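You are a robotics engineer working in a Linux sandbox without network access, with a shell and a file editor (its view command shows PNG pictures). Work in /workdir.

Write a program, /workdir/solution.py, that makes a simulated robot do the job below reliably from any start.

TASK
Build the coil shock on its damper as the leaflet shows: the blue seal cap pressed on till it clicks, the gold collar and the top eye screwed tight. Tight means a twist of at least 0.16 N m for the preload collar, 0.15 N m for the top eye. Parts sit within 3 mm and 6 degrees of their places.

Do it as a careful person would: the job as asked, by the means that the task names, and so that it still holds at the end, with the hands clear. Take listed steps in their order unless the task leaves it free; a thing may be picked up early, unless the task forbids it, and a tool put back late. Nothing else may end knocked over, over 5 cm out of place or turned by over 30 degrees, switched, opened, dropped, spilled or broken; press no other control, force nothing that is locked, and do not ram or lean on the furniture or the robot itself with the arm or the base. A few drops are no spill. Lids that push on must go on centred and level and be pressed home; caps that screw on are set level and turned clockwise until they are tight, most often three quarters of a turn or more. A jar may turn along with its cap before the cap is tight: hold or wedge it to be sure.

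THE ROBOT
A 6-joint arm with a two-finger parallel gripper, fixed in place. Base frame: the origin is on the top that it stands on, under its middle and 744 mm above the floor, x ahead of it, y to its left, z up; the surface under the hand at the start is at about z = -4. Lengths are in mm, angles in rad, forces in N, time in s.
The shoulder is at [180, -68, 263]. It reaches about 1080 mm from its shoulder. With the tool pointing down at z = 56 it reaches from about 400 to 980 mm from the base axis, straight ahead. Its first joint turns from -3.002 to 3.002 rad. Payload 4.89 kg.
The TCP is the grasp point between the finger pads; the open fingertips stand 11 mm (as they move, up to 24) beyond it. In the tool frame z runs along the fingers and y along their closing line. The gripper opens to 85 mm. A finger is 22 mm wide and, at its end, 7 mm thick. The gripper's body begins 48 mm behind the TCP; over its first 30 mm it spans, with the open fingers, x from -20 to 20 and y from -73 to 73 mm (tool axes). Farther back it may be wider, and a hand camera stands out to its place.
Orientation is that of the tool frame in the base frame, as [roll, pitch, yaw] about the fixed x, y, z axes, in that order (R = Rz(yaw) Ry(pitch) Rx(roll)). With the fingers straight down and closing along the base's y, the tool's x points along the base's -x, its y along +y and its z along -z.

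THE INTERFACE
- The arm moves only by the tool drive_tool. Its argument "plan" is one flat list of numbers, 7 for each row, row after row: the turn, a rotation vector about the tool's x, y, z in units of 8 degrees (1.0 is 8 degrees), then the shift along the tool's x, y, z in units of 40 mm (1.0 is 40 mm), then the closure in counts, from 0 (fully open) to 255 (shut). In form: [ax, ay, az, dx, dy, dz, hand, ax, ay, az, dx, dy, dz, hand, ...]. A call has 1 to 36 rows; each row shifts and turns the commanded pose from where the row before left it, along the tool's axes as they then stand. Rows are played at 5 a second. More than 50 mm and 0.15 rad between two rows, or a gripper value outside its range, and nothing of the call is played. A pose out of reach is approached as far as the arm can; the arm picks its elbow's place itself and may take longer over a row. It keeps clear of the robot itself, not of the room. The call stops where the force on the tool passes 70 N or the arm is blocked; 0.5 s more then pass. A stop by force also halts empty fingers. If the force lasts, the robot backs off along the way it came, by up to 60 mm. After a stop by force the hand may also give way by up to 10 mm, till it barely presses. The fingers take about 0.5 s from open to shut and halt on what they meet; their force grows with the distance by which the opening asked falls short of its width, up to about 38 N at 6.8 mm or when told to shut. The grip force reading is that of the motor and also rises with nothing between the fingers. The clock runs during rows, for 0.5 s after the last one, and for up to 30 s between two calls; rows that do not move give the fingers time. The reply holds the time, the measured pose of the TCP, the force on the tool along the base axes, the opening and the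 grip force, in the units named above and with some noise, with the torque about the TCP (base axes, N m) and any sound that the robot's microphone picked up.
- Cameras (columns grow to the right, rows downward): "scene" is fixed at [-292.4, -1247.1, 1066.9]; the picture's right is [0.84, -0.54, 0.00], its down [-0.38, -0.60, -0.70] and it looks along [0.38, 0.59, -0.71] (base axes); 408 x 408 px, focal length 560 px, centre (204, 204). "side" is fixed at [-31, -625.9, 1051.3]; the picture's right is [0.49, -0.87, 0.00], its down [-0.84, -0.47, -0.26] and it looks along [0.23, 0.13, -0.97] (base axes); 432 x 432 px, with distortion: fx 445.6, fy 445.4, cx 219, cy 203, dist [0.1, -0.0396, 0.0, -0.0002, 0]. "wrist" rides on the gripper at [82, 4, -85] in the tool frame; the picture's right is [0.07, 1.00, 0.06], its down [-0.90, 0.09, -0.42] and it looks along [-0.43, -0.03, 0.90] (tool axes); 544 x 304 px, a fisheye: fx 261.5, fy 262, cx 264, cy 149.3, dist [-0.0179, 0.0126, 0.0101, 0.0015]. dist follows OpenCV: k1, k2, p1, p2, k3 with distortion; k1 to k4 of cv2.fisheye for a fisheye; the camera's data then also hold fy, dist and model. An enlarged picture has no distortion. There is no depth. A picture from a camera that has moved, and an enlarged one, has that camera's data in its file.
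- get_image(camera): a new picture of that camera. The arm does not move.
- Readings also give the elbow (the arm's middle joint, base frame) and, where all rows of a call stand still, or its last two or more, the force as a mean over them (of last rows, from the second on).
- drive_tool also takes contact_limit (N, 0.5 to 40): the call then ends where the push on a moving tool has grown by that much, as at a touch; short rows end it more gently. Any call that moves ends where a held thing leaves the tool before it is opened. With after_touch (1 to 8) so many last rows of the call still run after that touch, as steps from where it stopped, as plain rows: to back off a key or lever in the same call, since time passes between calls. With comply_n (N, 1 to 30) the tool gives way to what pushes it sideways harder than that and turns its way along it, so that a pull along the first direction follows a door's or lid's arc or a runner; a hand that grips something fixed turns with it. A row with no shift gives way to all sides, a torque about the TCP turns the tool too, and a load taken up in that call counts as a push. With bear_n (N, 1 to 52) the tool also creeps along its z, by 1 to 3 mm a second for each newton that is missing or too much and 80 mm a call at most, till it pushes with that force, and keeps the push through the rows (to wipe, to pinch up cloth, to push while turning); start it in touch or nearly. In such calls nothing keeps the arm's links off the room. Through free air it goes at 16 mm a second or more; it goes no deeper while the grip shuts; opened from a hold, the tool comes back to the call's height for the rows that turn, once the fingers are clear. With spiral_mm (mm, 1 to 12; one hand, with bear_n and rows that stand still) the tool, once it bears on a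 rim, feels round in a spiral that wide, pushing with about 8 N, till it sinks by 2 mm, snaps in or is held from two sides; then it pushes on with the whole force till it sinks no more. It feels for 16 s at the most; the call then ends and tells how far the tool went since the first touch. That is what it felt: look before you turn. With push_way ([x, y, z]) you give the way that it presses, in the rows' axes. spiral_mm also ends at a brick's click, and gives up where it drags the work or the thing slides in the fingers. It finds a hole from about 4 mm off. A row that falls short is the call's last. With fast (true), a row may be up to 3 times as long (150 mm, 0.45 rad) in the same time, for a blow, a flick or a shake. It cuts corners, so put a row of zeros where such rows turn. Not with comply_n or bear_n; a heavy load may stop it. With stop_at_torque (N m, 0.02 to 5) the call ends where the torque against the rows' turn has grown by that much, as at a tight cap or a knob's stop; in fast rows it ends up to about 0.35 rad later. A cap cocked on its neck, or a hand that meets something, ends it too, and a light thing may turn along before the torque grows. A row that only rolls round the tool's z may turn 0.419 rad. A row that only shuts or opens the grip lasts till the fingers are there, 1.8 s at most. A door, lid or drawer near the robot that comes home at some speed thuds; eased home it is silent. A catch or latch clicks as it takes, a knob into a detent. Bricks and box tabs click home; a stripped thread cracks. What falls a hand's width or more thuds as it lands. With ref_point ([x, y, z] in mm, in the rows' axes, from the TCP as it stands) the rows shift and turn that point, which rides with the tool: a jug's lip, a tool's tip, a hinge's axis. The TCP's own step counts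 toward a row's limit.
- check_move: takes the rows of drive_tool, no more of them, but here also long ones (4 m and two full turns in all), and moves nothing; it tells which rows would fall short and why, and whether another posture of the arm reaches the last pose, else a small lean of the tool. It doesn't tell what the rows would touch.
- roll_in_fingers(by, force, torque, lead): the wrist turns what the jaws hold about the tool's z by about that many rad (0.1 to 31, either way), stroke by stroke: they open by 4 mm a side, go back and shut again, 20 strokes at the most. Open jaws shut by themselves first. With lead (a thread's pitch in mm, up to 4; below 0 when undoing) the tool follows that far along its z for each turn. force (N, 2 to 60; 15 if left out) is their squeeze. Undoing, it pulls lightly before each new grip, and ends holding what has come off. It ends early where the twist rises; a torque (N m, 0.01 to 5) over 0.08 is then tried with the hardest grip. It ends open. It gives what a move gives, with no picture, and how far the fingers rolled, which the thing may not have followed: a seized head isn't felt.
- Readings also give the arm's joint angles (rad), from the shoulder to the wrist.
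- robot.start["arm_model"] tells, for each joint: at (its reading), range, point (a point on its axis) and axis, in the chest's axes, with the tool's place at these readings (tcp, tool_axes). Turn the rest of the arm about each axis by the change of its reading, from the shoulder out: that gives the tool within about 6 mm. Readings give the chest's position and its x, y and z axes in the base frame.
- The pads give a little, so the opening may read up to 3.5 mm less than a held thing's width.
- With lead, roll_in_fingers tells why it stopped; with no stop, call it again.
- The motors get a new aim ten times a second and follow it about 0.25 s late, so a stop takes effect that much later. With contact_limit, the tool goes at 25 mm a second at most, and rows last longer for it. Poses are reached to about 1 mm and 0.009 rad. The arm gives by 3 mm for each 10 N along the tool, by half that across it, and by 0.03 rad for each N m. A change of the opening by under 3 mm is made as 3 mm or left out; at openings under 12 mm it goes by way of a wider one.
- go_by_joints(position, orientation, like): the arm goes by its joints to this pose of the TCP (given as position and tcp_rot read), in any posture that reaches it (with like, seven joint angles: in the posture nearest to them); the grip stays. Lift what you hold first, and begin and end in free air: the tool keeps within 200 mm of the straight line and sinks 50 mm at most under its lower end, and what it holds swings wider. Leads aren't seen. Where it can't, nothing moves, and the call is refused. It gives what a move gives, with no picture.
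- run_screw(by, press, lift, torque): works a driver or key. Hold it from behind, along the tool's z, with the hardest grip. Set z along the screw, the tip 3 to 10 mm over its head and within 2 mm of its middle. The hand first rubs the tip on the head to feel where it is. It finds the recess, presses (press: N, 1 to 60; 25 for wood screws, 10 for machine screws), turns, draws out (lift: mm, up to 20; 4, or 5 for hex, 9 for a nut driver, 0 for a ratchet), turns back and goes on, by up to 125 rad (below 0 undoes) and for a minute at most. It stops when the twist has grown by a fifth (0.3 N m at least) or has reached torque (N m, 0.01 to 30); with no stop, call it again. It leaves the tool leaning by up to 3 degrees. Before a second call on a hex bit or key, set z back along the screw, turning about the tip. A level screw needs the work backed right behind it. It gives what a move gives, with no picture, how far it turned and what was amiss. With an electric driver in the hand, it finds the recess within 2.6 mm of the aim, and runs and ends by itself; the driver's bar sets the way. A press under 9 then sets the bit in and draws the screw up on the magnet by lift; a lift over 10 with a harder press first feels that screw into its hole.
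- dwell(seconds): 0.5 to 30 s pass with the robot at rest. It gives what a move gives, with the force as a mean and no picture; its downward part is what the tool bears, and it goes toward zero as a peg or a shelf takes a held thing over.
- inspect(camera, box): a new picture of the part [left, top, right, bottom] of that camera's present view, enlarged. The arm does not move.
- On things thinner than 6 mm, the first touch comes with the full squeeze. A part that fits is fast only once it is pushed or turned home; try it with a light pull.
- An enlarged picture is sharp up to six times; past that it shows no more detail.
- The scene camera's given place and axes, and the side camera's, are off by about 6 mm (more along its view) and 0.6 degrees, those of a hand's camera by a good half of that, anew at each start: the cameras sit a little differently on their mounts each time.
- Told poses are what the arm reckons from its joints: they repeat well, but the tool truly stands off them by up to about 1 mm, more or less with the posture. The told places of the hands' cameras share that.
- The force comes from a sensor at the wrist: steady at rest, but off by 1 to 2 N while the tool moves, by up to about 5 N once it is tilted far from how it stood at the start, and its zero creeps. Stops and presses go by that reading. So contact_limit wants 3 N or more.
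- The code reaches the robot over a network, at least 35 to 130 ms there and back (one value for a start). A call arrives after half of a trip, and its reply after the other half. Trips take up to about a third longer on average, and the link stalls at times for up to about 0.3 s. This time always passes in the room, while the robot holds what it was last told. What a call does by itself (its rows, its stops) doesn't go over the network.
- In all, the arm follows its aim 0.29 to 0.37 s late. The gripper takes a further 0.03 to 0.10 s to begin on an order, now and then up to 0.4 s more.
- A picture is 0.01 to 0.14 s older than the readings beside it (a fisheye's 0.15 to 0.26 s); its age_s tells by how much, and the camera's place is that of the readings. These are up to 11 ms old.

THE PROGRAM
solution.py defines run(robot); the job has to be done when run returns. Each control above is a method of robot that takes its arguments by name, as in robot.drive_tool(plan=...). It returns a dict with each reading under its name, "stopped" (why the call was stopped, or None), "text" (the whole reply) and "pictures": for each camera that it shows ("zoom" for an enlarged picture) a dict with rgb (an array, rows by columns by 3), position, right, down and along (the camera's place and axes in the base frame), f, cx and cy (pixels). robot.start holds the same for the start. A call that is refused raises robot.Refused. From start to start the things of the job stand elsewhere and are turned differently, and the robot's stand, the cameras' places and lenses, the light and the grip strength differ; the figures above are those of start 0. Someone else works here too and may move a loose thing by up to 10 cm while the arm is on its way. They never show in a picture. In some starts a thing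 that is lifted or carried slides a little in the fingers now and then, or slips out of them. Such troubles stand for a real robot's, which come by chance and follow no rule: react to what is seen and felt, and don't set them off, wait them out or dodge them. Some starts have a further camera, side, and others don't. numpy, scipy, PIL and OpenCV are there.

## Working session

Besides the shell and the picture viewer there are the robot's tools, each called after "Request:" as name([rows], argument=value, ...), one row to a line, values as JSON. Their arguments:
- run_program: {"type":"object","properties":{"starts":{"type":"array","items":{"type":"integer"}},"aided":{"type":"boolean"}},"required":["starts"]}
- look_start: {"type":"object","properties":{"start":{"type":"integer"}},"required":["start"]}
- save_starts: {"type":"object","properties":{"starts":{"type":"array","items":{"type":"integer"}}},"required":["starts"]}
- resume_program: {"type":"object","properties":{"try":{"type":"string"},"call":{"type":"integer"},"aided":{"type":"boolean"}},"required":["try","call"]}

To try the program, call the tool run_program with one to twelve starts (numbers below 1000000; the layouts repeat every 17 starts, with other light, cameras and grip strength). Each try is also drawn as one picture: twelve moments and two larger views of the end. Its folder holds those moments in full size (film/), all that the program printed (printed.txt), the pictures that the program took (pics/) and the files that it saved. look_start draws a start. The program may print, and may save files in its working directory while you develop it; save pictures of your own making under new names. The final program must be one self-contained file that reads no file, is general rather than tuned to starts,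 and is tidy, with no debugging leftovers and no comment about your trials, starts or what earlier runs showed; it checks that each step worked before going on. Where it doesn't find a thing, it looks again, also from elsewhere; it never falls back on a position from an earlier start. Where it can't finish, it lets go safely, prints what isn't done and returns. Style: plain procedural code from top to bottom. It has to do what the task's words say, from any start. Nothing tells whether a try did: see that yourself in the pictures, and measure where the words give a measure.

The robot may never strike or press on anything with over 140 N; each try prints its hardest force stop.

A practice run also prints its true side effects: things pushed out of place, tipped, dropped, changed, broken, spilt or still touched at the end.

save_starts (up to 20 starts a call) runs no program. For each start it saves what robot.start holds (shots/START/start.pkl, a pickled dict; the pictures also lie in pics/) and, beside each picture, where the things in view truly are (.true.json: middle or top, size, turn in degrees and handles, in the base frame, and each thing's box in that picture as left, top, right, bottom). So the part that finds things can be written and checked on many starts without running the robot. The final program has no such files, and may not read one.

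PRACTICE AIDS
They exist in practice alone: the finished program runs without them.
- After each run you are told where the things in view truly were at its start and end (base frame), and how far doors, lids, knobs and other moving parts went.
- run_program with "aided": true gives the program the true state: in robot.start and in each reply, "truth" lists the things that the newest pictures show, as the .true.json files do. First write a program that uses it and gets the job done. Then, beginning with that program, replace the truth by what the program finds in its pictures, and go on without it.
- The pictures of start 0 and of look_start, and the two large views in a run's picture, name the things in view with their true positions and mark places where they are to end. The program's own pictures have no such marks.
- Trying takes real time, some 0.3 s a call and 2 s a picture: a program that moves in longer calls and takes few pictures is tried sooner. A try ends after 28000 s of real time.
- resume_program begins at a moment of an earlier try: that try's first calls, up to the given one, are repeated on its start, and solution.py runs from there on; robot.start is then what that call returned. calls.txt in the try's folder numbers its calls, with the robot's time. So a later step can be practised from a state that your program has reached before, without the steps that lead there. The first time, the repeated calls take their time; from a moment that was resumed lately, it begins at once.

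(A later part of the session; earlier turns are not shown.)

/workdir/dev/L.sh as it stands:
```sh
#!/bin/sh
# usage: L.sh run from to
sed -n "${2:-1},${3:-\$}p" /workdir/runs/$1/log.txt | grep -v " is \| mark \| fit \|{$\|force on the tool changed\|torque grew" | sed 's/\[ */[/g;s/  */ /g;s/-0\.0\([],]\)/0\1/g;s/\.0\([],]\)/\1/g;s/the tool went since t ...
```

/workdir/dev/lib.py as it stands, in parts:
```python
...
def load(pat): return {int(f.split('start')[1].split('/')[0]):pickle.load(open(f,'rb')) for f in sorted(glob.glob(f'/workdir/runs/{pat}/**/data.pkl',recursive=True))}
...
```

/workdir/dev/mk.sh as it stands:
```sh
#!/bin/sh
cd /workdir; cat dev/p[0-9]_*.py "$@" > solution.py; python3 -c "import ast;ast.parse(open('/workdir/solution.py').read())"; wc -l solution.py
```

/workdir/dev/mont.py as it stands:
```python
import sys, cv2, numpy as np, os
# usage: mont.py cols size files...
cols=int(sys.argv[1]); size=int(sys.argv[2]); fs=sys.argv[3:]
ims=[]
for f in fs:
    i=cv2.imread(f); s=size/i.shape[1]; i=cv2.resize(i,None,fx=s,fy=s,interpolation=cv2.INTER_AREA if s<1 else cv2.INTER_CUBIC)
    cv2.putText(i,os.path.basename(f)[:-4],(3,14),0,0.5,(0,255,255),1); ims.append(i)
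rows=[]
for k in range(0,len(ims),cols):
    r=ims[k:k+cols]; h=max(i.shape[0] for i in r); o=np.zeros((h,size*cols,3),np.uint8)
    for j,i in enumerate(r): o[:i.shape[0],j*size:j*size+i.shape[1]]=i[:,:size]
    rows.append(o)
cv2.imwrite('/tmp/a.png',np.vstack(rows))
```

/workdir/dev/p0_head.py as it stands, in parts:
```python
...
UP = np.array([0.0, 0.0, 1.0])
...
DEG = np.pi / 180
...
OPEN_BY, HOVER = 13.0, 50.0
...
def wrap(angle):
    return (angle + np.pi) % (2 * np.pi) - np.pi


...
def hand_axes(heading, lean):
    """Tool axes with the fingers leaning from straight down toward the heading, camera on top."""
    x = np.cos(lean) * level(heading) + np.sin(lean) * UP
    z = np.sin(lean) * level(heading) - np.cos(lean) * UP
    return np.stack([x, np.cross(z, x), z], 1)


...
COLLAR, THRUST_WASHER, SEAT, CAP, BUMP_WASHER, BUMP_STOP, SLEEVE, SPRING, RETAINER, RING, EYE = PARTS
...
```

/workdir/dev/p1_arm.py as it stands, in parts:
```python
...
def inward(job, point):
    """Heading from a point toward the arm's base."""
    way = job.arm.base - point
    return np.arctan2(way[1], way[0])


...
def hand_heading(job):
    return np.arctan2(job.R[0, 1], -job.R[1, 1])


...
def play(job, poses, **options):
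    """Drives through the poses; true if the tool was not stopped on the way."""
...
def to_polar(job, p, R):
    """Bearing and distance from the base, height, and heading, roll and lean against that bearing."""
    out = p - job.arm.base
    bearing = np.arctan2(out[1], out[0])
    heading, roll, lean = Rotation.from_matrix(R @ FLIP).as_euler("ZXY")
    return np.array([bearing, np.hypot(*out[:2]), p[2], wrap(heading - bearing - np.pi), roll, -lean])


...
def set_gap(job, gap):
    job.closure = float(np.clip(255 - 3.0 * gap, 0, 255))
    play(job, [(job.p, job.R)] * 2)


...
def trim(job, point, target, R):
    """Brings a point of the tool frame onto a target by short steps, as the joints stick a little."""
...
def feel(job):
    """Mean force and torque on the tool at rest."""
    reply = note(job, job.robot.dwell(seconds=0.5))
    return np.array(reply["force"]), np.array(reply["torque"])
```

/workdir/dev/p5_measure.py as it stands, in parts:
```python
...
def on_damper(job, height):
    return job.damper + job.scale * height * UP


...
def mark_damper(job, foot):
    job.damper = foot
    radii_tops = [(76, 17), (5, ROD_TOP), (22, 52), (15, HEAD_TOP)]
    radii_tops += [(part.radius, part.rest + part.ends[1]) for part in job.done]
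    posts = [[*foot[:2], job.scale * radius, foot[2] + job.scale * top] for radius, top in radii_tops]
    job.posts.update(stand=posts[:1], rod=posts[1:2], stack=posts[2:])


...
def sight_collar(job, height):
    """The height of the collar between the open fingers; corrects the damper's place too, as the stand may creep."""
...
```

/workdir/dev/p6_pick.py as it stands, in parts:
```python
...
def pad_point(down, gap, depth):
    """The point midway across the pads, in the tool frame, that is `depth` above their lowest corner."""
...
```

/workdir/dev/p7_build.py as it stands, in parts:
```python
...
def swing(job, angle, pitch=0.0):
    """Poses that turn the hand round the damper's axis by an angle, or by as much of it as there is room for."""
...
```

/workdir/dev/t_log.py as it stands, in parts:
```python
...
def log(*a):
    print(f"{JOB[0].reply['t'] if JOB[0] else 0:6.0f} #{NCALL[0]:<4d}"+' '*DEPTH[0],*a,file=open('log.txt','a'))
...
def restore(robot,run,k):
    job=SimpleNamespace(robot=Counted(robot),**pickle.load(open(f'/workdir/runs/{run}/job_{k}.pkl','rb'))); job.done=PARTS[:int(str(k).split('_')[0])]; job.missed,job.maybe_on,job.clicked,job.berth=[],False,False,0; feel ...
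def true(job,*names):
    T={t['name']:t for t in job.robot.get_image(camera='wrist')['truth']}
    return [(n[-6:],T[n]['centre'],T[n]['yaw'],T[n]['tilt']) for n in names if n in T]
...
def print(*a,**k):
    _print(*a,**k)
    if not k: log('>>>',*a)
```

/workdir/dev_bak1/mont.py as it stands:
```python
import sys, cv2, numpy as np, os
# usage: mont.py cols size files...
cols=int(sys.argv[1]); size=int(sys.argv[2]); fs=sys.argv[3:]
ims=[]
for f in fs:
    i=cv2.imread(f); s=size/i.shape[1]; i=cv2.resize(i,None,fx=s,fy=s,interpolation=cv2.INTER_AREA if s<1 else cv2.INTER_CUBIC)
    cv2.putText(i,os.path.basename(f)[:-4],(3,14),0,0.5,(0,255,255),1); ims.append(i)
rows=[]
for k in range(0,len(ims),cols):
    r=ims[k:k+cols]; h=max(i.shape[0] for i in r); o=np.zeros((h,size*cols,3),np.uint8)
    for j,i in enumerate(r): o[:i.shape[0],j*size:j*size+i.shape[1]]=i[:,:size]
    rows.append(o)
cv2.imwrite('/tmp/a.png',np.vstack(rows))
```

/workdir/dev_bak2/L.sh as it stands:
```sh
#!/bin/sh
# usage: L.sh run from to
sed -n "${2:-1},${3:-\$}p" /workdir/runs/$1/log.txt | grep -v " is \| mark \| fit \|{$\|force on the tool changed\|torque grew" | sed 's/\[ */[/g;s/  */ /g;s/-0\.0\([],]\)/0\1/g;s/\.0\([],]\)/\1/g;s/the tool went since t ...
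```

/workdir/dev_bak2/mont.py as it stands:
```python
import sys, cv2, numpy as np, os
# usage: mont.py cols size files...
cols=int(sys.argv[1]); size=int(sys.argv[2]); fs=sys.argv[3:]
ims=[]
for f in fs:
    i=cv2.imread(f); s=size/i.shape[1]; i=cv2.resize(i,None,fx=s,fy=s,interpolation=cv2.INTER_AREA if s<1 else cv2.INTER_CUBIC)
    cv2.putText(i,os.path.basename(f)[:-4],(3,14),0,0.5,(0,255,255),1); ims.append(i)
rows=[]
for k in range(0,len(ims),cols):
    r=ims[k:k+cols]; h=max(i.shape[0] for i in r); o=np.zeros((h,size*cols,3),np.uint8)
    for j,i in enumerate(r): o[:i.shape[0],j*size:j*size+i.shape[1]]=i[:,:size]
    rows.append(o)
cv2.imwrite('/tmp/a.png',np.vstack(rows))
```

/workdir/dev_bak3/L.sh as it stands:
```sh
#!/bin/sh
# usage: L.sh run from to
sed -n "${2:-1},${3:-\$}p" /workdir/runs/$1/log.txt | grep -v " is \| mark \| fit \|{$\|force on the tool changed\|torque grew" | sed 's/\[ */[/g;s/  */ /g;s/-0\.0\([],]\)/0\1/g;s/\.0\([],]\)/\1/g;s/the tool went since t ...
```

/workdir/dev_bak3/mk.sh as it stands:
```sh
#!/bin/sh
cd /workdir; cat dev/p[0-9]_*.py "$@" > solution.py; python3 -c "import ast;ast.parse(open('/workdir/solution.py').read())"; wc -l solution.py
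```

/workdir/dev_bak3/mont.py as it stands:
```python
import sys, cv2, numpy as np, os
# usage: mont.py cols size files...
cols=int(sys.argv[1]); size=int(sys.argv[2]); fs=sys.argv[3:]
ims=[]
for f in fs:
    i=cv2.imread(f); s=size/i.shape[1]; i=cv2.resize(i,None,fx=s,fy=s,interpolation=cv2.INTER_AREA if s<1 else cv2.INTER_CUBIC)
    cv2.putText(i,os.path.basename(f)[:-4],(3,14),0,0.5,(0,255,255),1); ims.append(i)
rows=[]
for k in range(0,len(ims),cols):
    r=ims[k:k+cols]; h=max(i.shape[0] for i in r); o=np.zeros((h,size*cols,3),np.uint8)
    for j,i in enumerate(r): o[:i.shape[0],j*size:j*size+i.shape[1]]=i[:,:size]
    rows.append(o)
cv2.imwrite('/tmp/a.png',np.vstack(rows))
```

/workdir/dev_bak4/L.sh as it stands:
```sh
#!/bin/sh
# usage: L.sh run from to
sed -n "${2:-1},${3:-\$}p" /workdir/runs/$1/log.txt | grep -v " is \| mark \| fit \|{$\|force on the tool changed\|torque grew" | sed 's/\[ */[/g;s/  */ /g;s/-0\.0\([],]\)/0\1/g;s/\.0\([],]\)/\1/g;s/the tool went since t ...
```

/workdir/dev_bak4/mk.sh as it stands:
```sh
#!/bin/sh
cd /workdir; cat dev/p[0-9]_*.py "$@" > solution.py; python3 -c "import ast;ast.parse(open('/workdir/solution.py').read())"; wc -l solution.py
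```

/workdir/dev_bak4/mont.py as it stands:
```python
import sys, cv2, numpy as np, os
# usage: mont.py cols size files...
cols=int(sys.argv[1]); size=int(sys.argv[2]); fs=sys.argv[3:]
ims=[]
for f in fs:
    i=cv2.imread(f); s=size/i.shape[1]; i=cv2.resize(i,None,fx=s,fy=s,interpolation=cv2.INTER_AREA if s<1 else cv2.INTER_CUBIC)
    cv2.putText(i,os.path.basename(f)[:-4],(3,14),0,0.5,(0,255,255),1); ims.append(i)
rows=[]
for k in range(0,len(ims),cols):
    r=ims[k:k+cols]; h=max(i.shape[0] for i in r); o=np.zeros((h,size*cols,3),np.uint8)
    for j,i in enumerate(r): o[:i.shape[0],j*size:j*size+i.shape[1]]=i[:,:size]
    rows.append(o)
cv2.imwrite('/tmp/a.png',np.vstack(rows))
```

```bash
cd /workdir; cat > dev/t_a.py <<'EOF'
def run(robot):
    job=restore(robot,'040_start87','0'); mark_damper(job,np.array([419.3,-385.1,4.8])); part=COLLAR
    width,lean=2*job.scale*part.hold[0],part.leans[0]; job.closure=255-3*(width+OPEN_BY)
    point=pad_point(-UP@hand_axes(0,lean),width,6.5); height=72.49
    def state(tag):
        f,t=feel(job); c=job.p+job.R@point
        T=[t for t in job.robot.get_image(camera='wrist')['truth'] if t['name']=='shock damper'][0]
        print(tag,f'{to_polar(job,job.p,job.R)[3]/DEG:.0f}',c-job.damper,f'lean {to_polar(job,job.p,job.R)[5]/DEG:.1f} roll {to_polar(job,job.p,job.R)[4]/DEG:.1f} F',f,'T %.2f'%(t+np.cross(job.p-job.damper,f)/1000)[2],T['centre'],T['yaw'],T['tilt'])
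    trim(job,point,on_damper(job,height),hand_axes(hand_heading(job),lean))
    poses=swing(job,-1.3*np.pi,1.5); state('open')
    for i in range(0,len(poses),6): play(job,poses[i:i+3]); play(job,poses[i+3:i+6]); state('free')
    play(job,swing(job,1.3*np.pi))
    trim(job,point,on_damper(job,height),hand_axes(hand_heading(job),lean))
    set_gap(job,width-10); state('shut')
    poses=swing(job,-1.3*np.pi,1.5)
    for i in range(0,len(poses),3): play(job,poses[i:i+3],stop_at_torque=0.28); state('turn')
EOF
dev/mk.sh dev/t_log.py dev/t_a.py
```

```text
1844 solution.py
```

Request:
resume_program(try="040_start87", call=237, aided=true)

```text
start 87: the program ran to its end; ended at 485 s after 96 calls; force stops 0; side effects: sh collar is still touched; picture: runs/041_start87/film.png
truly, at the start (base frame, mm): shock damper middle [414.0, -389.0, 93.0], turned -99.0 degrees; thrust washer middle [483.0, -185.0, 24.0], turned 103.0 degrees; spring seat middle [396.0, -255.0, 14.0], turned 141.0 degrees; bump washer middle [385.0, -650.0, 24.0], turned 67.0 degrees; bump stop middle [495.0, -232.0, 19.0], turned -177.0 degrees; dust sleeve middle [555.0, -557.0, 40.0], turned 161.0 degrees; coil spring middle [477.0, -73.0, 50.0], turned 132.0 degrees; spring retainer middle [432.0, -594.0, 14.0], turned -31.0 degrees; rebound ring middle [414.0, -702.0, 14.0], turned 93.0 degrees; preload collar middle [546.0, -660.0, 24.0], turned 17.0 degrees; seal cap middle [312.0, -188.0, 15.0], turned -66.0 degrees; top eye middle [388.0, -544.0, 19.0], turned -122.0 degrees; spring board middle [393.0, -154.0, 13.0], turned -75.0 degrees; shock leaflet middle [717.0, -272.0, 133.0], turned -77.0 degrees
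truly, at the end (base frame, mm): shock damper middle [420.0, -383.0, 93.0], turned -161.0 degrees; thrust washer middle [483.0, -185.0, 24.0], turned 103.0 degrees; spring seat middle [396.0, -255.0, 14.0], turned 141.0 degrees; bump washer middle [385.0, -650.0, 24.0], turned 67.0 degrees; bump stop middle [495.0, -232.0, 19.0], turned -177.0 degrees; dust sleeve middle [555.0, -557.0, 40.0], turned 161.0 degrees; coil spring middle [477.0, -73.0, 50.0], turned 132.0 degrees; spring retainer middle [432.0, -594.0, 14.0], turned -31.0 degrees; rebound ring middle [414.0, -702.0, 14.0], turned 93.0 degrees; preload collar middle [420.0, -383.0, 75.0], turned -12.0 degrees; seal cap middle [312.0, -188.0, 15.0], turned -66.0 degrees; top eye middle [387.0, -544.0, 19.0], turned -122.0 degrees; collar board middle [472.0, -601.0, 13.0], turned -94.0 degrees; spring board middle [393.0, -154.0, 13.0], turned -75.0 degrees; shock leaflet middle [717.0, -272.0, 133.0], turned -77.0 degrees
-386.0, 93.0] -161.0 0
free 44 [ 0.8 -0.5 70.7] lean 58.2 roll 0.2 F [ 0.   3.6 -1. ] T 0.41 [418.0, -386.0, 93.0] -161.0 0
free 15 [ 0.5  0.3 70.2] lean 58.0 roll -0.3 F [-1.2  3.1 -1.3] T 0.23 [418.0, -386.0, 93.0] -161.0 0
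free -15 [ 0.6  0.1 70.3] lean 58.4 roll 0.0 F [-1.2  1.8 -1.7] T -0.01 [418.0, -386.0, 93.0] -161.0 0
free -44 [-0.  -0.2 69.8] lean 58.3 roll 0.2 F [-1.3  0.5 -2. ] T -0.15 [418.0, -386.0, 93.0] -161.0 0
free -73 [-0.1 -0.6 70.7] lean 58.2 roll -0.3 F [-0.1  0.  -2.2] T 0.04 [418.0, -386.0, 93.0] -161.0 0
free -104 [-0.7  0.1 69.4] lean 58.0 roll 0.2 F [ 0.4 -0.7 -1.9] T 0.15 [418.0, -386.0, 93.0] -161.0 0
free -129 [-0.6  0.2 69.4] lean 58.4 roll 0.2 F [ 1.2 -0.6 -1.8] T 0.11 [418.0, -386.0, 93.0] -161.0 0
shut 103 [-0.2 -0.4 71.3] lean 58.2 roll 0.0 F [ 2.2  3.2 -0.5] T -0.11 [418.0, -386.0, 93.0] -161.0 0
turn 88 [-0.2 -0.2 71.4] lean 58.0 roll -0.0 F [1.7 3.1 3. ] T 0.15 [418.0, -386.0, 93.0] -161.0 0
turn 73 [-0.5 -0.1 71.9] lean 58.5 roll -0.0 F [0.8 3.  3.1] T 0.35 [418.0, -386.0, 93.0] -161.0 0
turn 58 [-0.5 -0.1 72.5] lean 58.0 roll -0.0 F [-0.8  4.3  9.1] T 0.49 [418.0, -386.0, 93.0] -161.0 0
turn 44 [-0.5 -0.5 72.7] lean 58.4 roll -0.0 F [-3.1  1.5 12. ] T 0.47 [418.0, -386.0, 93.0] -161.0 0
turn 29 [-0.3 -0.7 72.6] lean 58.3 roll 0.1 F [-4.   1.7 16.4] T 0.45 [418.0, -386.0, 93.0] -161.0 0
turn 14 [-0.7 -0.8 71. ] lean 58.0 roll 0.0 F [-3.9 -3.1 15.6] T 0.26 [418.0, -386.0, 93.0] -161.0 0
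turn -0 [-0.6 -1.  70.7] lean 58.1 roll 0.3 F [-7.4 -8.3 15.4] T 0.14 [418.0, -386.0, 93.0] -161.0 0
turn -15 [-0.8 -1.1 70.7] lean 58.2 roll 0.3 F [ -7.6 -10.7  14. ] T 0.02 [418.0, -386.0, 93.0] -161.0 0
turn -30 [-1.  -1.2 70.5] lean 58.1 roll 0.1 F [-10.8 -14.6  13.3] T 0.02 [418.0, -386.0, 93.0] -161.0 0
turn -45 [ 0.1  1.2 69.8] lean 58.3 roll -0.0 F [ -7.2 -12.5  10.9] T -0.02 [420.0, -384.0, 93.0] -161.0 0
turn -60 [ 0.3  0.7 69.9] lean 58.3 roll -0.1 F [ -7.1 -13.4   7.5] T -0.01 [420.0, -384.0, 93.0] -161.0 0
turn -74 [ 0.3  0.8 69.9] lean 58.3 roll -0.0 F [ -5.9 -13.8   3.6] T 0.08 [420.0, -384.0, 93.0] -161.0 0
turn -90 [ 0.6  0.7 69.4] lean 58.3 roll 0.0 F [ -6.7 -11.5   1.2] T 0.16 [420.0, -384.0, 93.0] -160.0 0
turn -104 [ 0.7  1.2 69.3] lean 58.2 roll 0.1 F [ -5.3 -11.7  -1.9] T 0.24 [420.0, -383.0, 93.0] -160.0 0
turn -120 [ 0.7  1.4 69. ] lean 58.1 roll -0.0 F [ -2.9 -10.4  -1.7] T 0.20 [420.0, -383.0, 93.0] -161.0 0
turn -129 [ 0.7  1.4 68.4] lean 58.1 roll 0.2 F [-4.1 -6.1 -3. ] T 0.19 [420.0, -383.0, 93.0] -161.0 0
```

```bash
cd /workdir; cat > dev/t_a.py <<'EOF'
def run(robot):
    job=restore(robot,'040_start87','0'); mark_damper(job,np.array([419.3,-385.1,4.8])); part=COLLAR
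    width,lean=2*job.scale*part.hold[0],part.leans[0]; job.closure=255-3*(width+OPEN_BY)
    point=pad_point(-UP@hand_axes(0,lean),width,6.5); height=72.49
    def state(tag):
        f,t=feel(job); c=job.p+job.R@point
        log('S',tag,f'{to_polar(job,job.p,job.R)[3]/DEG:.0f}',c-job.damper,'F',f,'T %.2f'%(t+np.cross(job.p-job.damper,f)/1000)[2]); return f
    for mode in ('plain','bear'):
        trim(job,point,on_damper(job,height),hand_axes(hand_heading(job),lean)); state('open')
        set_gap(job,width-10)
        poses=swing(job,-1.3*np.pi,1.5)
        for i in range(0,len(poses),3):
            play(job,poses[i:i+3],stop_at_torque=0.28,**(dict(bear_n=6,push_way=(-UP@job.R).tolist()) if mode=='bear' else {})); state(mode)
        set_gap(job,width+OPEN_BY); state('open')
        play(job, swing(job, 105 * DEG - wrap(hand_heading(job) - inward(job, job.damper))))
        height = sight_collar(job, height-1); print(true(job,'shock damper','preload collar'),job.damper)
EOF
dev/mk.sh dev/t_log.py dev/t_a.py
```

```text
1844 solution.py
```

Request:
resume_program(try="040_start87", call=237, aided=true)

```text
start 87: the program ran to its end; ended at 513 s after 92 calls; force stops 0; side effects: the hand isn't clear of sh damper; picture: runs/042_start87/film.png
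truly, at the start (base frame, mm): shock damper middle [414.0, -389.0, 93.0], turned -99.0 degrees; thrust washer middle [483.0, -185.0, 24.0], turned 103.0 degrees; spring seat middle [396.0, -255.0, 14.0], turned 141.0 degrees; bump washer middle [385.0, -650.0, 24.0], turned 67.0 degrees; bump stop middle [495.0, -232.0, 19.0], turned -177.0 degrees; dust sleeve middle [555.0, -557.0, 40.0], turned 161.0 degrees; coil spring middle [477.0, -73.0, 50.0], turned 132.0 degrees; spring retainer middle [432.0, -594.0, 14.0], turned -31.0 degrees; rebound ring middle [414.0, -702.0, 14.0], turned 93.0 degrees; preload collar middle [546.0, -660.0, 24.0], turned 17.0 degrees; seal cap middle [312.0, -188.0, 15.0], turned -66.0 degrees; top eye middle [388.0, -544.0, 19.0], turned -122.0 degrees; spring board middle [393.0, -154.0, 13.0], turned -75.0 degrees; shock leaflet middle [717.0, -272.0, 133.0], turned -77.0 degrees
truly, at the end (base frame, mm): shock damper middle [422.0, -381.0, 93.0], turned -160.0 degrees; thrust washer middle [483.0, -185.0, 24.0], turned 103.0 degrees; spring seat middle [396.0, -255.0, 14.0], turned 141.0 degrees; bump washer middle [385.0, -650.0, 24.0], turned 67.0 degrees; bump stop middle [495.0, -232.0, 19.0], turned -177.0 degrees; dust sleeve middle [555.0, -557.0, 40.0], turned 161.0 degrees; coil spring middle [477.0, -73.0, 50.0], turned 132.0 degrees; spring retainer middle [432.0, -594.0, 14.0], turned -31.0 degrees; rebound ring middle [414.0, -702.0, 14.0], turned 93.0 degrees; preload collar middle [422.0, -381.0, 74.0], turned 155.0 degrees; seal cap middle [312.0, -188.0, 15.0], turned -66.0 degrees; top eye middle [387.0, -544.0, 19.0], turned -122.0 degrees; spring board middle [393.0, -154.0, 13.0], turned -75.0 degrees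; collar board middle [472.0, -601.0, 13.0], turned -94.0 degrees; shock leaflet middle [717.0, -272.0, 133.0], turned -77.0 degrees
[('damper', [421.0, -383.0, 93.0], -160.0, 0), ('collar', [421.0, -383.0, 75.0], 26.0, 0)] [ 421.8 -381.9    4.8]
[('damper', [422.0, -381.0, 93.0], -160.0, 0), ('collar', [422.0, -381.0, 74.0], 155.0, 0)] [ 423.5 -380.1    4.8]
```

```bash
cd /workdir; dev/L.sh 042_start87
```

```text
 406 #8 S open 104 [-0.1 0.5 71.5] F [2. 3.3 -0.8] T -0.11
 410 #12 S plain 89 [-0. 0.8 72.4] F [0.7 4.4 3.3] T 0.10
 412 #14 S plain 74 [0.3 0.6 72.7] F [-0.6 4.1 6.7] T 0.31
 415 #16 S plain 59 [0.3 0.3 72.9] F [-1.4 4.6 8.9] T 0.45
 417 #18 S plain 44 [0.9 -0.1 73.1] F [-3.8 2. 14.6] T 0.47
 419 #20 S plain 29 [1.2 -0.8 72.8] F [-3.6 -0.5 16.2] T 0.47
 422 #22 S plain 15 [0.9 -1.4 72.6] F [-3.6 -4.1 21.8] T 0.35
 424 #24 S plain 0 [0.4 -1.9 71.5] F [-3.9 -11.5 20.6] T 0.21
 426 #26 S plain -15 [0. -2.1 71.5] F [-5.7 -15.3 20.2] T 0.08
 429 #28 S plain -29 [-0.8 -1.8 70.9] F [-9.6 -19.3 19.7] T -0.02
 431 #30 S plain -44 [-0. -0.2 70.2] F [-10.1 -17.9 16.9] T -0.08
 434 #32 S plain -59 [-0.1 -0.3 70.4] F [-10.5 -17.7 14.6] T -0.01
 436 #34 S plain -74 [-0.7 -0.4 69.9] F [-11.3 -14.2 11. ] T 0.14
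 438 #36 S plain -88 [1. 1.4 69.3] F [-8.5 -11.9 4.7] T 0.19
 441 #38 S plain -104 [0.8 1.5 69.1] F [-4.6 -9.3 -1.9] T 0.24
 443 #40 S plain -119 [0.6 1.5 68.8] F [-2.9 -2.9 -1.5] T 0.28
 445 #42 S plain -129 [0.5 1.6 68.5] F [1. 2.4 -6.9] T 0.23
 449 #44 S open -129 [0.5 1.7 68.4] F [1.6 -1.1 -1.6] T 0.18
 456 #47 sight_collar 71.49 -> 71.49 
 456 #48 >>> [('damper', [421, -383, 93], -160, 0), ('collar', [421, -383, 75], 26, 0)] [421.8 -381.9 4.8]
 462 #52 S open 103 [0.1 -0.2 69.8] F [2. 3. -0.6] T -0.14
 466 #56 S bear 88 [-0.6 -0. 70.5] F [-3.3 6.1 7.8] T 0.14
 468 #58 S bear 73 [-0.4 0.1 70.8] F [-5.5 4.2 8.9] T 0.35
 471 #60 S bear 58 [-0.6 -0.1 71.4] F [-3.8 3.8 4.1] T 0.46
 473 #62 S bear 44 [-0.4 -0.3 71.5] F [-5.8 -0.9 3.6] T 0.47
 476 #64 S bear 28 [-0.5 -0.5 71.8] F [-4.2 -1.6 5.5] T 0.41
 478 #66 S bear 14 [-0.8 -0.9 71.9] F [-7.1 -3.6 4.7] T 0.35
 480 #68 S bear -0 [-0.5 -1.1 71.8] F [-10.9 -9.6 4.3] T 0.18
 483 #70 S bear -16 [0.5 0.2 71.6] F [-9.7 -8.9 3.6] T -0.01
 485 #72 S bear -30 [0.4 0. 71.3] F [-10.5 -7.9 6.5] T -0.00
 488 #74 S bear -45 [-0.1 -0.2 71.3] F [-6.9 -10.1 7.1] T -0.05
 490 #76 S bear -60 [0.1 0. 71.1] F [-9.6 -10. 5.6] T 0.03
 492 #78 S bear -75 [0.2 0.3 70.6] F [-9.8 -10.4 5.6] T 0.07
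 495 #80 S bear -89 [0.4 0.3 70.5] F [-7.1 -9. 5.8] T 0.16
 497 #82 S bear -104 [0.3 0. 70. ] F [-5.8 -9.9 5. ] T 0.21
 499 #84 S bear -119 [0.4 -0.1 69.6] F [-4.5 -12.5 4.8] T 0.26
 502 #86 S bear -130 [0.4 0.1 69.1] F [-2.5 -14.4 4.2] T 0.13
 505 #88 S open -130 [0.4 -0. 69.1] F [1.5 -0.7 -1.5] T 0.13
 513 #91 sight_collar 70.49 -> 71.82 
 513 #92 >>> [('damper', [422, -381, 93], -160, 0), ('collar', [422, -381, 74], 155, 0)] [423.5 -380.1 4.8]
```

```bash
cd /workdir; ls runs/042_start87/*.jpg runs/042_start87/pics runs/040_start87/film; python3 dev/mont.py 4 320 runs/040_start87/f0{32,36,39,42,45,48}.jpg runs/042_start87/f00{1,4}.jpg
```

```text
runs/042_start87/f001.jpg
runs/042_start87/f002.jpg
runs/042_start87/f003.jpg
runs/042_start87/f004.jpg
runs/042_start87/f005.jpg
runs/042_start87/f006.jpg
runs/042_start87/f007.jpg

runs/040_start87/film:
00_0s.png
01_55s.png
02_100s.png
03_188s.png
04_270s.png
05_419s.png
06_587s.png
07_849s.png
08_993s.png
09_1221s.png
10_1432s.png
11_1761s.png

runs/042_start87/pics:
274_zoom.json
274_zoom.png
323_zoom.json
323_zoom.png
324_wrist.json
324_wrist.png
369_zoom.json
369_zoom.png
370_wrist.json
370_wrist.png
```

View /tmp/a.png

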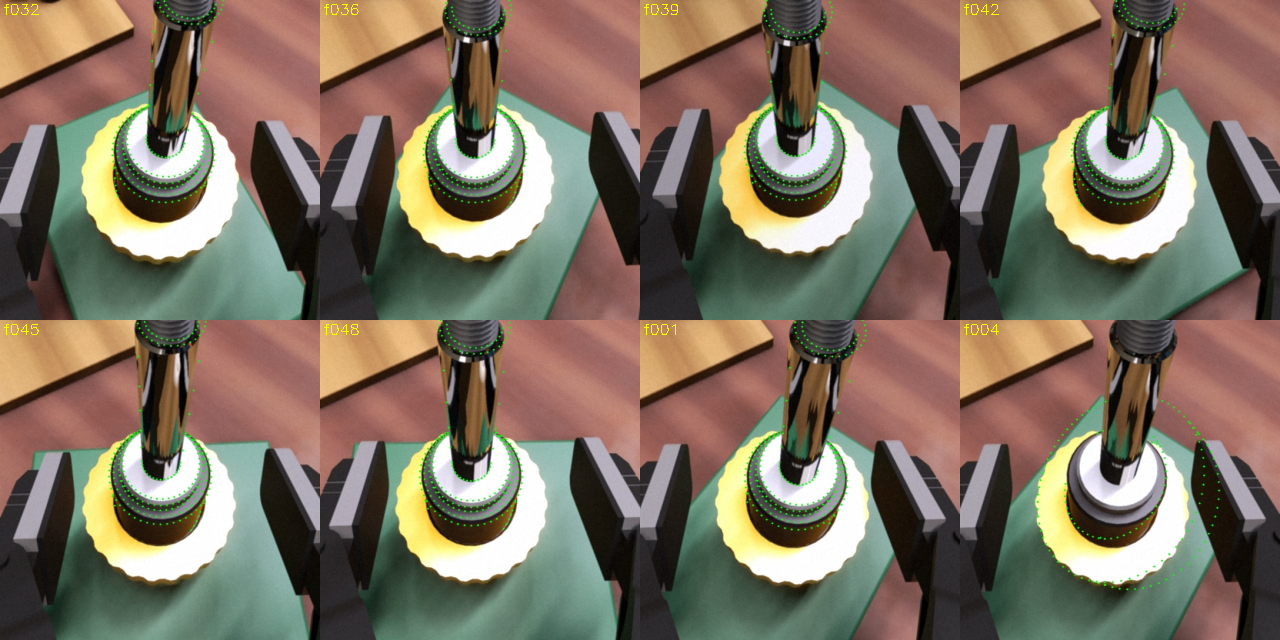

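```bash
cd /workdir; W=200 dev/L.sh 040_start92 | awk '/INSTALL 10/,0' | grep -v "sink\|hover" | head -50; echo; W=200 dev/L.sh 040_start94 | awk '/INSTALL 10/,0' | grep -v "sink\|hover" | head -32; echo; W=220 dev/L.sh 040_start86 | grep -B6 -A6 Trouble; grep -h -o '"name": "collar board"[^}]*' shots/7/pics/*true.json shots/24/pics/*true.json | head -2
```

```text
 1474 #1015 === INSTALL 10 top eye real 1706 cpu 118
 1478 #1018 } examine -> <[417. -592.5 9.2] ax[0.95, -0.3, -0.13] score=0.83 merit=0.93 f132> TRUE [412, -590, 10] yaw 74.0 tilt 98
 1510 #1040 } pick_up -> <[7. 0. 20.1] ax[0.87, 0, -0.5]> head -138 lean -38 gap 26.1
 1519 #1043 carry_to_rod top eye <[7. 0. 20.1] ax[0.87, 0, -0.5]> 75 -> None head 67 lean 60 gap 25.7
 1519 #1044 } sight_held -> <[6.5 0.1 19.7] ax[0.87, 0, -0.5] score=0.69 f134> head 67 lean 60 gap 25.7
 1519 #1045 sight_rod -> True [336.7 -378.9 -9.3]
 1598 #1103 } land_eye -> False landed 3.8 F [-4.2, -3.4, -1.2]
 1602 #1106 carry_to_rod top eye <[6.5 0.1 19.7] ax[0.87, 0, -0.5] score=0.69 f134> 30 -> None head 26 lean 60 gap 25.7
 1602 #1107 } sight_held -> <[6.5 -0. 19.6] ax[0.87, 0, -0.5] score=0.65 f137> head 26 lean 60 gap 25.7
 1602 #1108 sight_rod -> True [337.1 -379. -9.3]
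 1675 #1160 } land_eye -> False landed 3.9 F [-4.9, -5.7, 1.7]
 1680 #1163 carry_to_rod top eye <[6.5 -0. 19.6] ax[0.87, 0, -0.5] score=0.65 f137> 90 -> None head 81 lean 60 gap 25.1
 1680 #1164 } sight_held -> <[6.5 0.1 19.7] ax[0.87, 0, -0.5] score=0.64 f140> head 81 lean 60 gap 25.1
 1680 #1165 sight_rod -> True [336.5 -378.8 -9.3]
 1761 #1227 } land_eye -> False landed 4.7 F [-3.4, -2.3, -2.4]
 1765 #1230 carry_to_rod top eye <[6.5 0.1 19.7] ax[0.87, 0, -0.5] score=0.64 f140> 60 -> None head 53 lean 60 gap 25.1
 1765 #1231 } sight_held -> <[6.4 -0. 19.6] ax[0.87, 0, -0.5] score=0.63 f143> head 53 lean 60 gap 25.1
 1765 #1232 sight_rod -> True [337.1 -378.7 -9.3]
 1830 #1281 } land_eye -> False landed 4.5 F [-5.6, -5.1, -0.3]
 1833 #1282 >>> Trouble: the top eye does not go onto the damper.
 1851 #1289 set_down [[[424.1 -592. 29. ] ..] [[319.5 -226.9 20. ] ..] [[340.6 -117. 20. ] ..]] -> True 
 1851 #1289 } free_hand -> None head -138 lean -38 gap 38.0
 1851 #1289 == again 10 top eye real 2318 cpu 122
 1858 #1294 } examine -> <[417.6 -593. 9.3] ax[0.99, -0.03, -0.14] score=0.84 merit=0.97 f146> TRUE [413, -592, 10] yaw 88.0 tilt 98
 1882 #1310 } pick_up -> <[5.9 0. 19.2] ax[0.87, 0, -0.5]> head -123 lean -38 gap 26.1
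 1890 #1312 carry_to_rod top eye <[5.9 0. 19.2] ax[0.87, 0, -0.5]> 75 -> None head 66 lean 60 gap 26.1
 1890 #1313 } sight_held -> <[5.6 0.1 19. ] ax[0.87, 0, -0.5] score=0.75 f148> head 66 lean 60 gap 26.1
 1890 #1314 sight_rod -> True [336.9 -378.8 -9.3]
 1903 #1323 } land_eye -> True landed 0.2 F [-2.8, -2.6, -2.4]
-0.77 -0.97 -0.62 0.03 0.39 0.18 0.02  1924 #1338 twist 3.77 2.50 0.50 [[2.99 -0.77] [2.45 -0.97] [1.93 -0.62]] -> True head -114 lean 60 gap 26.1
 1934 #1345 } sight_on_damper -> <[337.2 -379.1 204.2] ax[0, 0, 1] score=0.73 height=203.44 f151> TRUE [337, -379, 199] yaw 100.0 tilt 0
 1953 #1355 reach_in [-0. 0. 17.8] 203.44 0 [1.74] -> None head -27 lean 0 gap 39.6
-0.03  1965 #1361 twist 3.14 1.25 0.21 [[-0.97 -0.03]] -> True head 178 lean 0 gap 14.5
-0.01  1984 #1368 twist 3.14 1.25 0.21 [[-0.97 -0.03] [-0.97 -0.01]] -> True head 178 lean -0 gap 14.5
-0.01  2010 #1380 twist 3.14 1.25 0.21 [[-0.97 -0.03] [-0.97 -0.01] [-0.97 -0.01]] -> True head 178 lean -0 gap 14.5
-0.01  2033 #1391 twist 3.14 1.25 0.21 [[-0.97 -0.03] [-0.97 -0.01] [-0.97 -0.01]] -> True head 179 lean 0 gap 14.5
-0.04  2054 #1400 twist 3.14 1.25 0.21 [[-0.97 -0.03] [-0.97 -0.01] [-0.97 -0.01]] -> True head 179 lean -0 gap 14.5
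-0.01  2078 #1412 twist 3.14 1.25 0.21 [[-0.97 -0.03] [-0.97 -0.01] [-0.97 -0.01]] -> True head 179 lean -0 gap 14.5
 2101 #1424 twist 3.14 1.25 0.21 [[-0.97 -0.03] [-0.97 -0.01] [-0.97 -0.01]] -> False head -139 lean -0 gap 14.5
-0.01 0.07 0.09 0.12 0.12 0.14 0.17 0.20 0.28 0.28 0.28 0.35 -0.00  2132 #1462 } wring -> 0.35 head -154 lean -0 gap 39.3
-0.00 0.38 -0.03  2139 #1469 } wring -> 0.41 head -156 lean -0 gap 39.3
 2142 #1471 } screw_tight -> None head -156 lean -0 gap 52.1
 2148 #1475 } sight_on_damper -> <[337.1 -378.9 200.3] ax[0, 0.01, 1] score=0.71 height=199.70 f153> TRUE [337, -379, 195] yaw -28.0 tilt 0
 2152 #1476 >>> t 2152.5 calls 1476 real 2972 cpu 130

 1344 #917 === INSTALL 10 top eye real 1587 cpu 113
 1349 #920 } examine -> <[207.7 -784.3 16.5] ax[0.46, 0.88, -0.09] score=0.71 merit=0.74 f128> TRUE [204, -789, 17] yaw 154.0 tilt 98
 1374 #935 } pick_up -> <[4.2 0. 21.6] ax[0.94, 0, -0.34]> head -37 lean -29 gap 26.7
 1380 #937 carry_to_rod top eye <[4.2 0. 21.6] ax[0.94, 0, -0.34]> 75 -> None head 51 lean 70 gap 26.7
 1380 #938 } sight_held -> <[4.6 0.2 21.9] ax[0.94, 0, -0.34] score=0.73 f130> head 51 lean 70 gap 26.7
 1380 #939 sight_rod -> True [232.3 -489. -3.3]
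 1396 #949 } land_eye -> True landed -1.5 F [-4.8, -1.2, -1.2]
-0.22 -0.34 -0.53 -0.79 -0.79  1411 #960 twist 3.77 2.50 0.50 [[2.44 -0.22] [1.91 -0.34] [1.37 -0.53]] -> True head -68 lean 70 gap 26.7
 1419 #967 } sight_on_damper -> <[231.8 -488.9 219.3] ax[0.01, 0.01, 1] score=0.74 height=203.42 f133> TRUE [231, -489, 215] yaw 130.0 tilt 0
 1439 #976 reach_in [-0. 0. 17.7] 203.42 0 [2.27] -> None head 21 lean 0 gap 40.0
-0.02  1450 #980 twist 3.14 1.25 0.21 [[-0.87 -0.02]] -> True head -159 lean -0 gap 15.1
 1463 #987 >>> Trouble: the fingers missed the top eye on the damper.
 1468 #990 } free_hand -> None head 21 lean -0 gap 39.7
 1468 #990 == again 10 top eye real 1793 cpu 118
 1473 #994 } sight_on_damper -> <[231.1 -489.2 220.5] ax[-0.01, 0.01, 1] score=0.76 height=204.49 f135> TRUE [231, -489, 215] yaw 41.0 tilt 0
 1492 #1002 reach_in [-0. 0. 17.7] 204.49 0 [3.84] -> None head 111 lean 0 gap 40.5
0.02  1502 #1006 twist 3.14 1.25 0.21 [[0.70 0.02]] -> True head -69 lean -1 gap 15.1
0.02  1526 #1017 twist 3.14 1.25 0.21 [[0.70 0.02] [0.71 0.02]] -> True head -69 lean -0 gap 15.1
0.03  1550 #1028 twist 3.14 1.25 0.21 [[0.70 0.02] [0.71 0.02] [0.70 0.03]] -> True head -69 lean -0 gap 15.1
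0.02  1570 #1036 twist 3.14 1.25 0.21 [[0.70 0.02] [0.71 0.02] [0.70 0.03]] -> True head -69 lean -1 gap 15.1
-0.00  1594 #1047 twist 3.14 1.25 0.21 [[0.70 0.02] [0.71 0.02] [0.70 0.03]] -> True head -69 lean -0 gap 15.1
0.02  1617 #1058 twist 3.14 1.25 0.21 [[0.70 0.02] [0.71 0.02] [0.70 0.03]] -> True head -69 lean -0 gap 15.1
 1636 #1068 twist 3.14 1.25 0.21 [[0.70 0.02] [0.71 0.02] [0.70 0.03]] -> False head 19 lean -0 gap 15.1
0.01 0.09 0.15 0.12 0.16 0.19 0.19 0.24 0.26 0.32 -0.00  1662 #1100 } wring -> 0.32 head 6 lean -0 gap 40.0
0.01 0.32 0.01  1670 #1107 } wring -> 0.31 head 4 lean -0 gap 40.0
 1673 #1109 } screw_tight -> None head 4 lean -0 gap 53.2
 1677 #1113 } sight_on_damper -> <[231.8 -489.2 216.1] ax[0, 0, 1] score=0.71 height=200.45 f137> TRUE [231, -488, 210] yaw -64.0 tilt 0
 1682 #1114 >>> t 1681.5 calls 1114 real 2329 cpu 124

 141 #71 } examine -> <[390.6 -318.8 17. ] ax[0, 0, 1] score=0.80 merit=0.94 f026> TRUE [392, -318, 15] yaw -90.0 tilt 0
 141 #71 } search -> <[390.6 -318.8 17. ] ax[0, 0, 1] score=0.80 merit=0.94 f026> head 92 lean -0 gap 85.3
 154 #74 } examine -> <[185.4 -705.9 8.3] ax[0, 0, 1] score=0.82 merit=0.94 f029> TRUE [187, -706, 6] yaw -45.0 tilt 0
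 154 #74 } search -> <[185.4 -705.9 8.3] ax[0, 0, 1] score=0.82 merit=0.94 f029> head 91 lean 0 gap 85.3
 162 #77 } examine -> <[299.1 -631. 6.8] ax[0, 0, 1] score=0.69 merit=0.83 f030> TRUE [300, -631, 5] yaw -97.0 tilt 0
 162 #77 } search -> <[299.1 -631. 6.8] ax[0, 0, 1] score=0.69 merit=0.83 f030> head 91 lean -0 gap 85.3
 181 #80 >>> Trouble: the arm was stopped on its way.
 181 #81 } free_hand -> None head 58 lean 42 gap 85.3
 216 #109 } examine -> <[309.7 -690.5 10.3] ax[-0.93, 0.35, -0.14] score=0.80 merit=0.92 f031> TRUE [315, -693, 10] yaw -110.0 tilt 98
 216 #109 } search -> <[309.7 -690.5 10.3] ax[-0.93, 0.35, -0.14] score=0.80 merit=0.92 f031> head 0 lean 0 gap 85.3
 223 #112 } examine -> <[210.2 -212.5 10.1] ax[0, 0, 1] score=0.82 merit=0.91 f032> TRUE [211, -213, 10] yaw -108.0 tilt 0
 223 #112 } search -> <[210.2 -212.5 10.1] ax[0, 0, 1] score=0.82 merit=0.91 f032> head 1 lean 42 gap 85.3
 223 #112 === INSTALL 0 preload collar real 530 cpu 81
```

```bash
cd /workdir; grep -B8 -A3 Trouble runs/040_start86/log.txt | cut -c1-220; sed -n 76,83p runs/040_start86/calls.txt | cut -c1-300; grep -B8 Trouble runs/040_start94/log.txt | cut -c1-200; sed -n 978,988p runs/040_start94/calls.txt; W=200 dev/L.sh 040_start92 | awk '/INSTALL 10/,0' | grep "sink" | awk '{print $(NF-3),$(NF-2),$NF}' | head -32 | tr '\n' ';'; echo; grep find_damper runs/040_start9[24]/log.txt | cut -c1-260; python3 - <<'EOF'
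import json,glob
for s in (7,24):
  for f in glob.glob(f'/workdir/shots/{s}/**/*.true.json',recursive=True):
    d=json.load(open(f)); d=d if isinstance(d,list) else d.get('things',d)
    for t in d:
        if t['name']=='collar board': print(s,t['centre'],t['yaw'])
EOF
python3 dev/mont.py 4 320 runs/040_start92/f{132,134,136,137,146,148,150,151}.jpg
```

```text
   154 #74   search  rebound ring [pic pic pic] {
   154 #74    examine  rebound ring [ 301.9 -629.6    7.7] {
   162 #77     is rebound ring <[ 299.1 -631.     6.8] ax[0.0, -0.0, 1.0] score=0.69 merit=0.83 f030>
   162 #77     mark  rebound ring [ 299.1 -631.     6.8] .. -> None 
   162 #77    } examine -> <[ 299.1 -631.     6.8] ax[0.0, -0.0, 1.0] score=0.69 merit=0.83 f030> TRUE [300.0, -631.0, 5.0] yaw -97.0 tilt 0
   162 #77   } search -> <[ 299.1 -631.     6.8] ax[0.0, -0.0, 1.0] score=0.69 merit=0.83 f030> head 91 lean -0 gap 85.3
   162 #77   search  top eye [pic pic pic] {
   162 #77    examine  top eye [184.9 147.4   7.7] {
   181 #80   >>> Trouble: the arm was stopped on its way.
   181 #80   free_hand  {
   181 #81   } free_hand -> None head 58 lean 42 gap 85.3
   210 #106  search  top eye [pic pic pic] {
76 162.4 s drive_tool
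77 162.5 s inspect
78 167.6 s check_move
79 175.5 s drive_tool
80 180.6 s drive_tool
81 181.4 s drive_tool
82 181.6 s check_move
83 189.5 s drive_tool
  1416 #963  sight_on_damper  top eye {
  1419 #967   fit best_of <[ 231.8 -488.9  219.3] ax[0.01, 0.01, 1.0] score=0.74 f133>
  1419 #967   fit best_of <[ 231.9 -488.8  219.1] ax[0.03, 0.03, 1.0] score=0.79 f134>
  1419 #967  } sight_on_damper -> <[ 231.8 -488.9  219.3] ax[0.01, 0.01, 1.0] score=0.74 height=203.42 f133> TRUE [231.0, -489.0, 215.0] yaw 130.0 tilt 0
  1419 #967  screw_tight  top eye <[ 231.8 -488.9  219.3] ax[0.01, 0.01, 1.0] score=0.74 height=203.42 f133> {
  1439 #976   reach_in  [-0.   0.  17.7] 203.42 0 [2.27] -> None head 21 lean 0 gap 40.0
  1450 #980    twist_felt  -> -0.02 
  1450 #980   twist  3.14 1.25 0.21 [[-0.87 -0.02]] -> True head -159 lean -0 gap 15.1
  1463 #987  >>> Trouble: the fingers missed the top eye on the damper.
978 1440.4 s check_move
979 1448.4 s drive_tool
980 1449.5 s dwell
981 1451.8 s drive_tool
982 1451.9 s check_move
983 1458.1 s drive_tool
984 1459.3 s drive_tool
985 1460.5 s drive_tool
986 1461.7 s drive_tool
987 1463.3 s drive_tool
988 1464.7 s drive_tool
[0.5 -0.2] 185.5;[0.5 -0.2] 185.5;[-0.6 -0.3] 185.7;[-0.5 -0.3] 185.7;[1.2 0.4] 185.7;[1.2 0.4] 185.7;[-0.2 -2.3] 185.6;-2. ] 185.7;[0.1 1.3] 185.8;[0.1 1.3] 185.8;[0.7 -0.6] 185.6;[0.8 -0.6] 185.6;[-0.7 0.7] 185.8;[-0.6 0.7] 185.8;[0.1 -0.4] 185.5;[0.2 -0.5] 185.5;[0.2 -0.8] 185.5;[0.2 -0.9] 185.5;[-1.6 0.5] 185.8;[-1.5 0.5] 185.8;[1.5 -0.9] 185.5;[1.5 -0.9] 185.5;[-1.6 -1.4] 185.5;[-1.6 -1.4] 185.5;[1.6 1.5] 185.9;[1.6 1.4] 185.9;[-0.3 -1.9] 185.4;-2. ] 185.4;1. ] 185.7;[-0.2 1.1] 185.7;[-0.2 -1.4] 185.6;[-0.2 -1.4] 185.6;
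runs/040_start92/log.txt:    35 #21   find_damper  -> None [ 326.5 -380.5   -9.3] scale 1.0498 h 194.2 {'name': 'shock damper', 'centre': [327.0, -380.0, 87.0], 'size': [125.0, 94.0, 195.0], 'yaw': -125.0, 'tilt': 0, 'foot_top_z': [-10.0, 185.0]}
runs/040_start94/log.txt:    30 #21   find_damper  -> None [ 232.7 -489.8   -3.3] scale 1.0944 h 202.5 {'name': 'shock damper', 'centre': [232.0, -490.0, 99.0], 'size': [129.0, 97.0, 202.0], 'yaw': 62.0, 'tilt': 0, 'foot_top_z': [-2.0, 200.0]}
```

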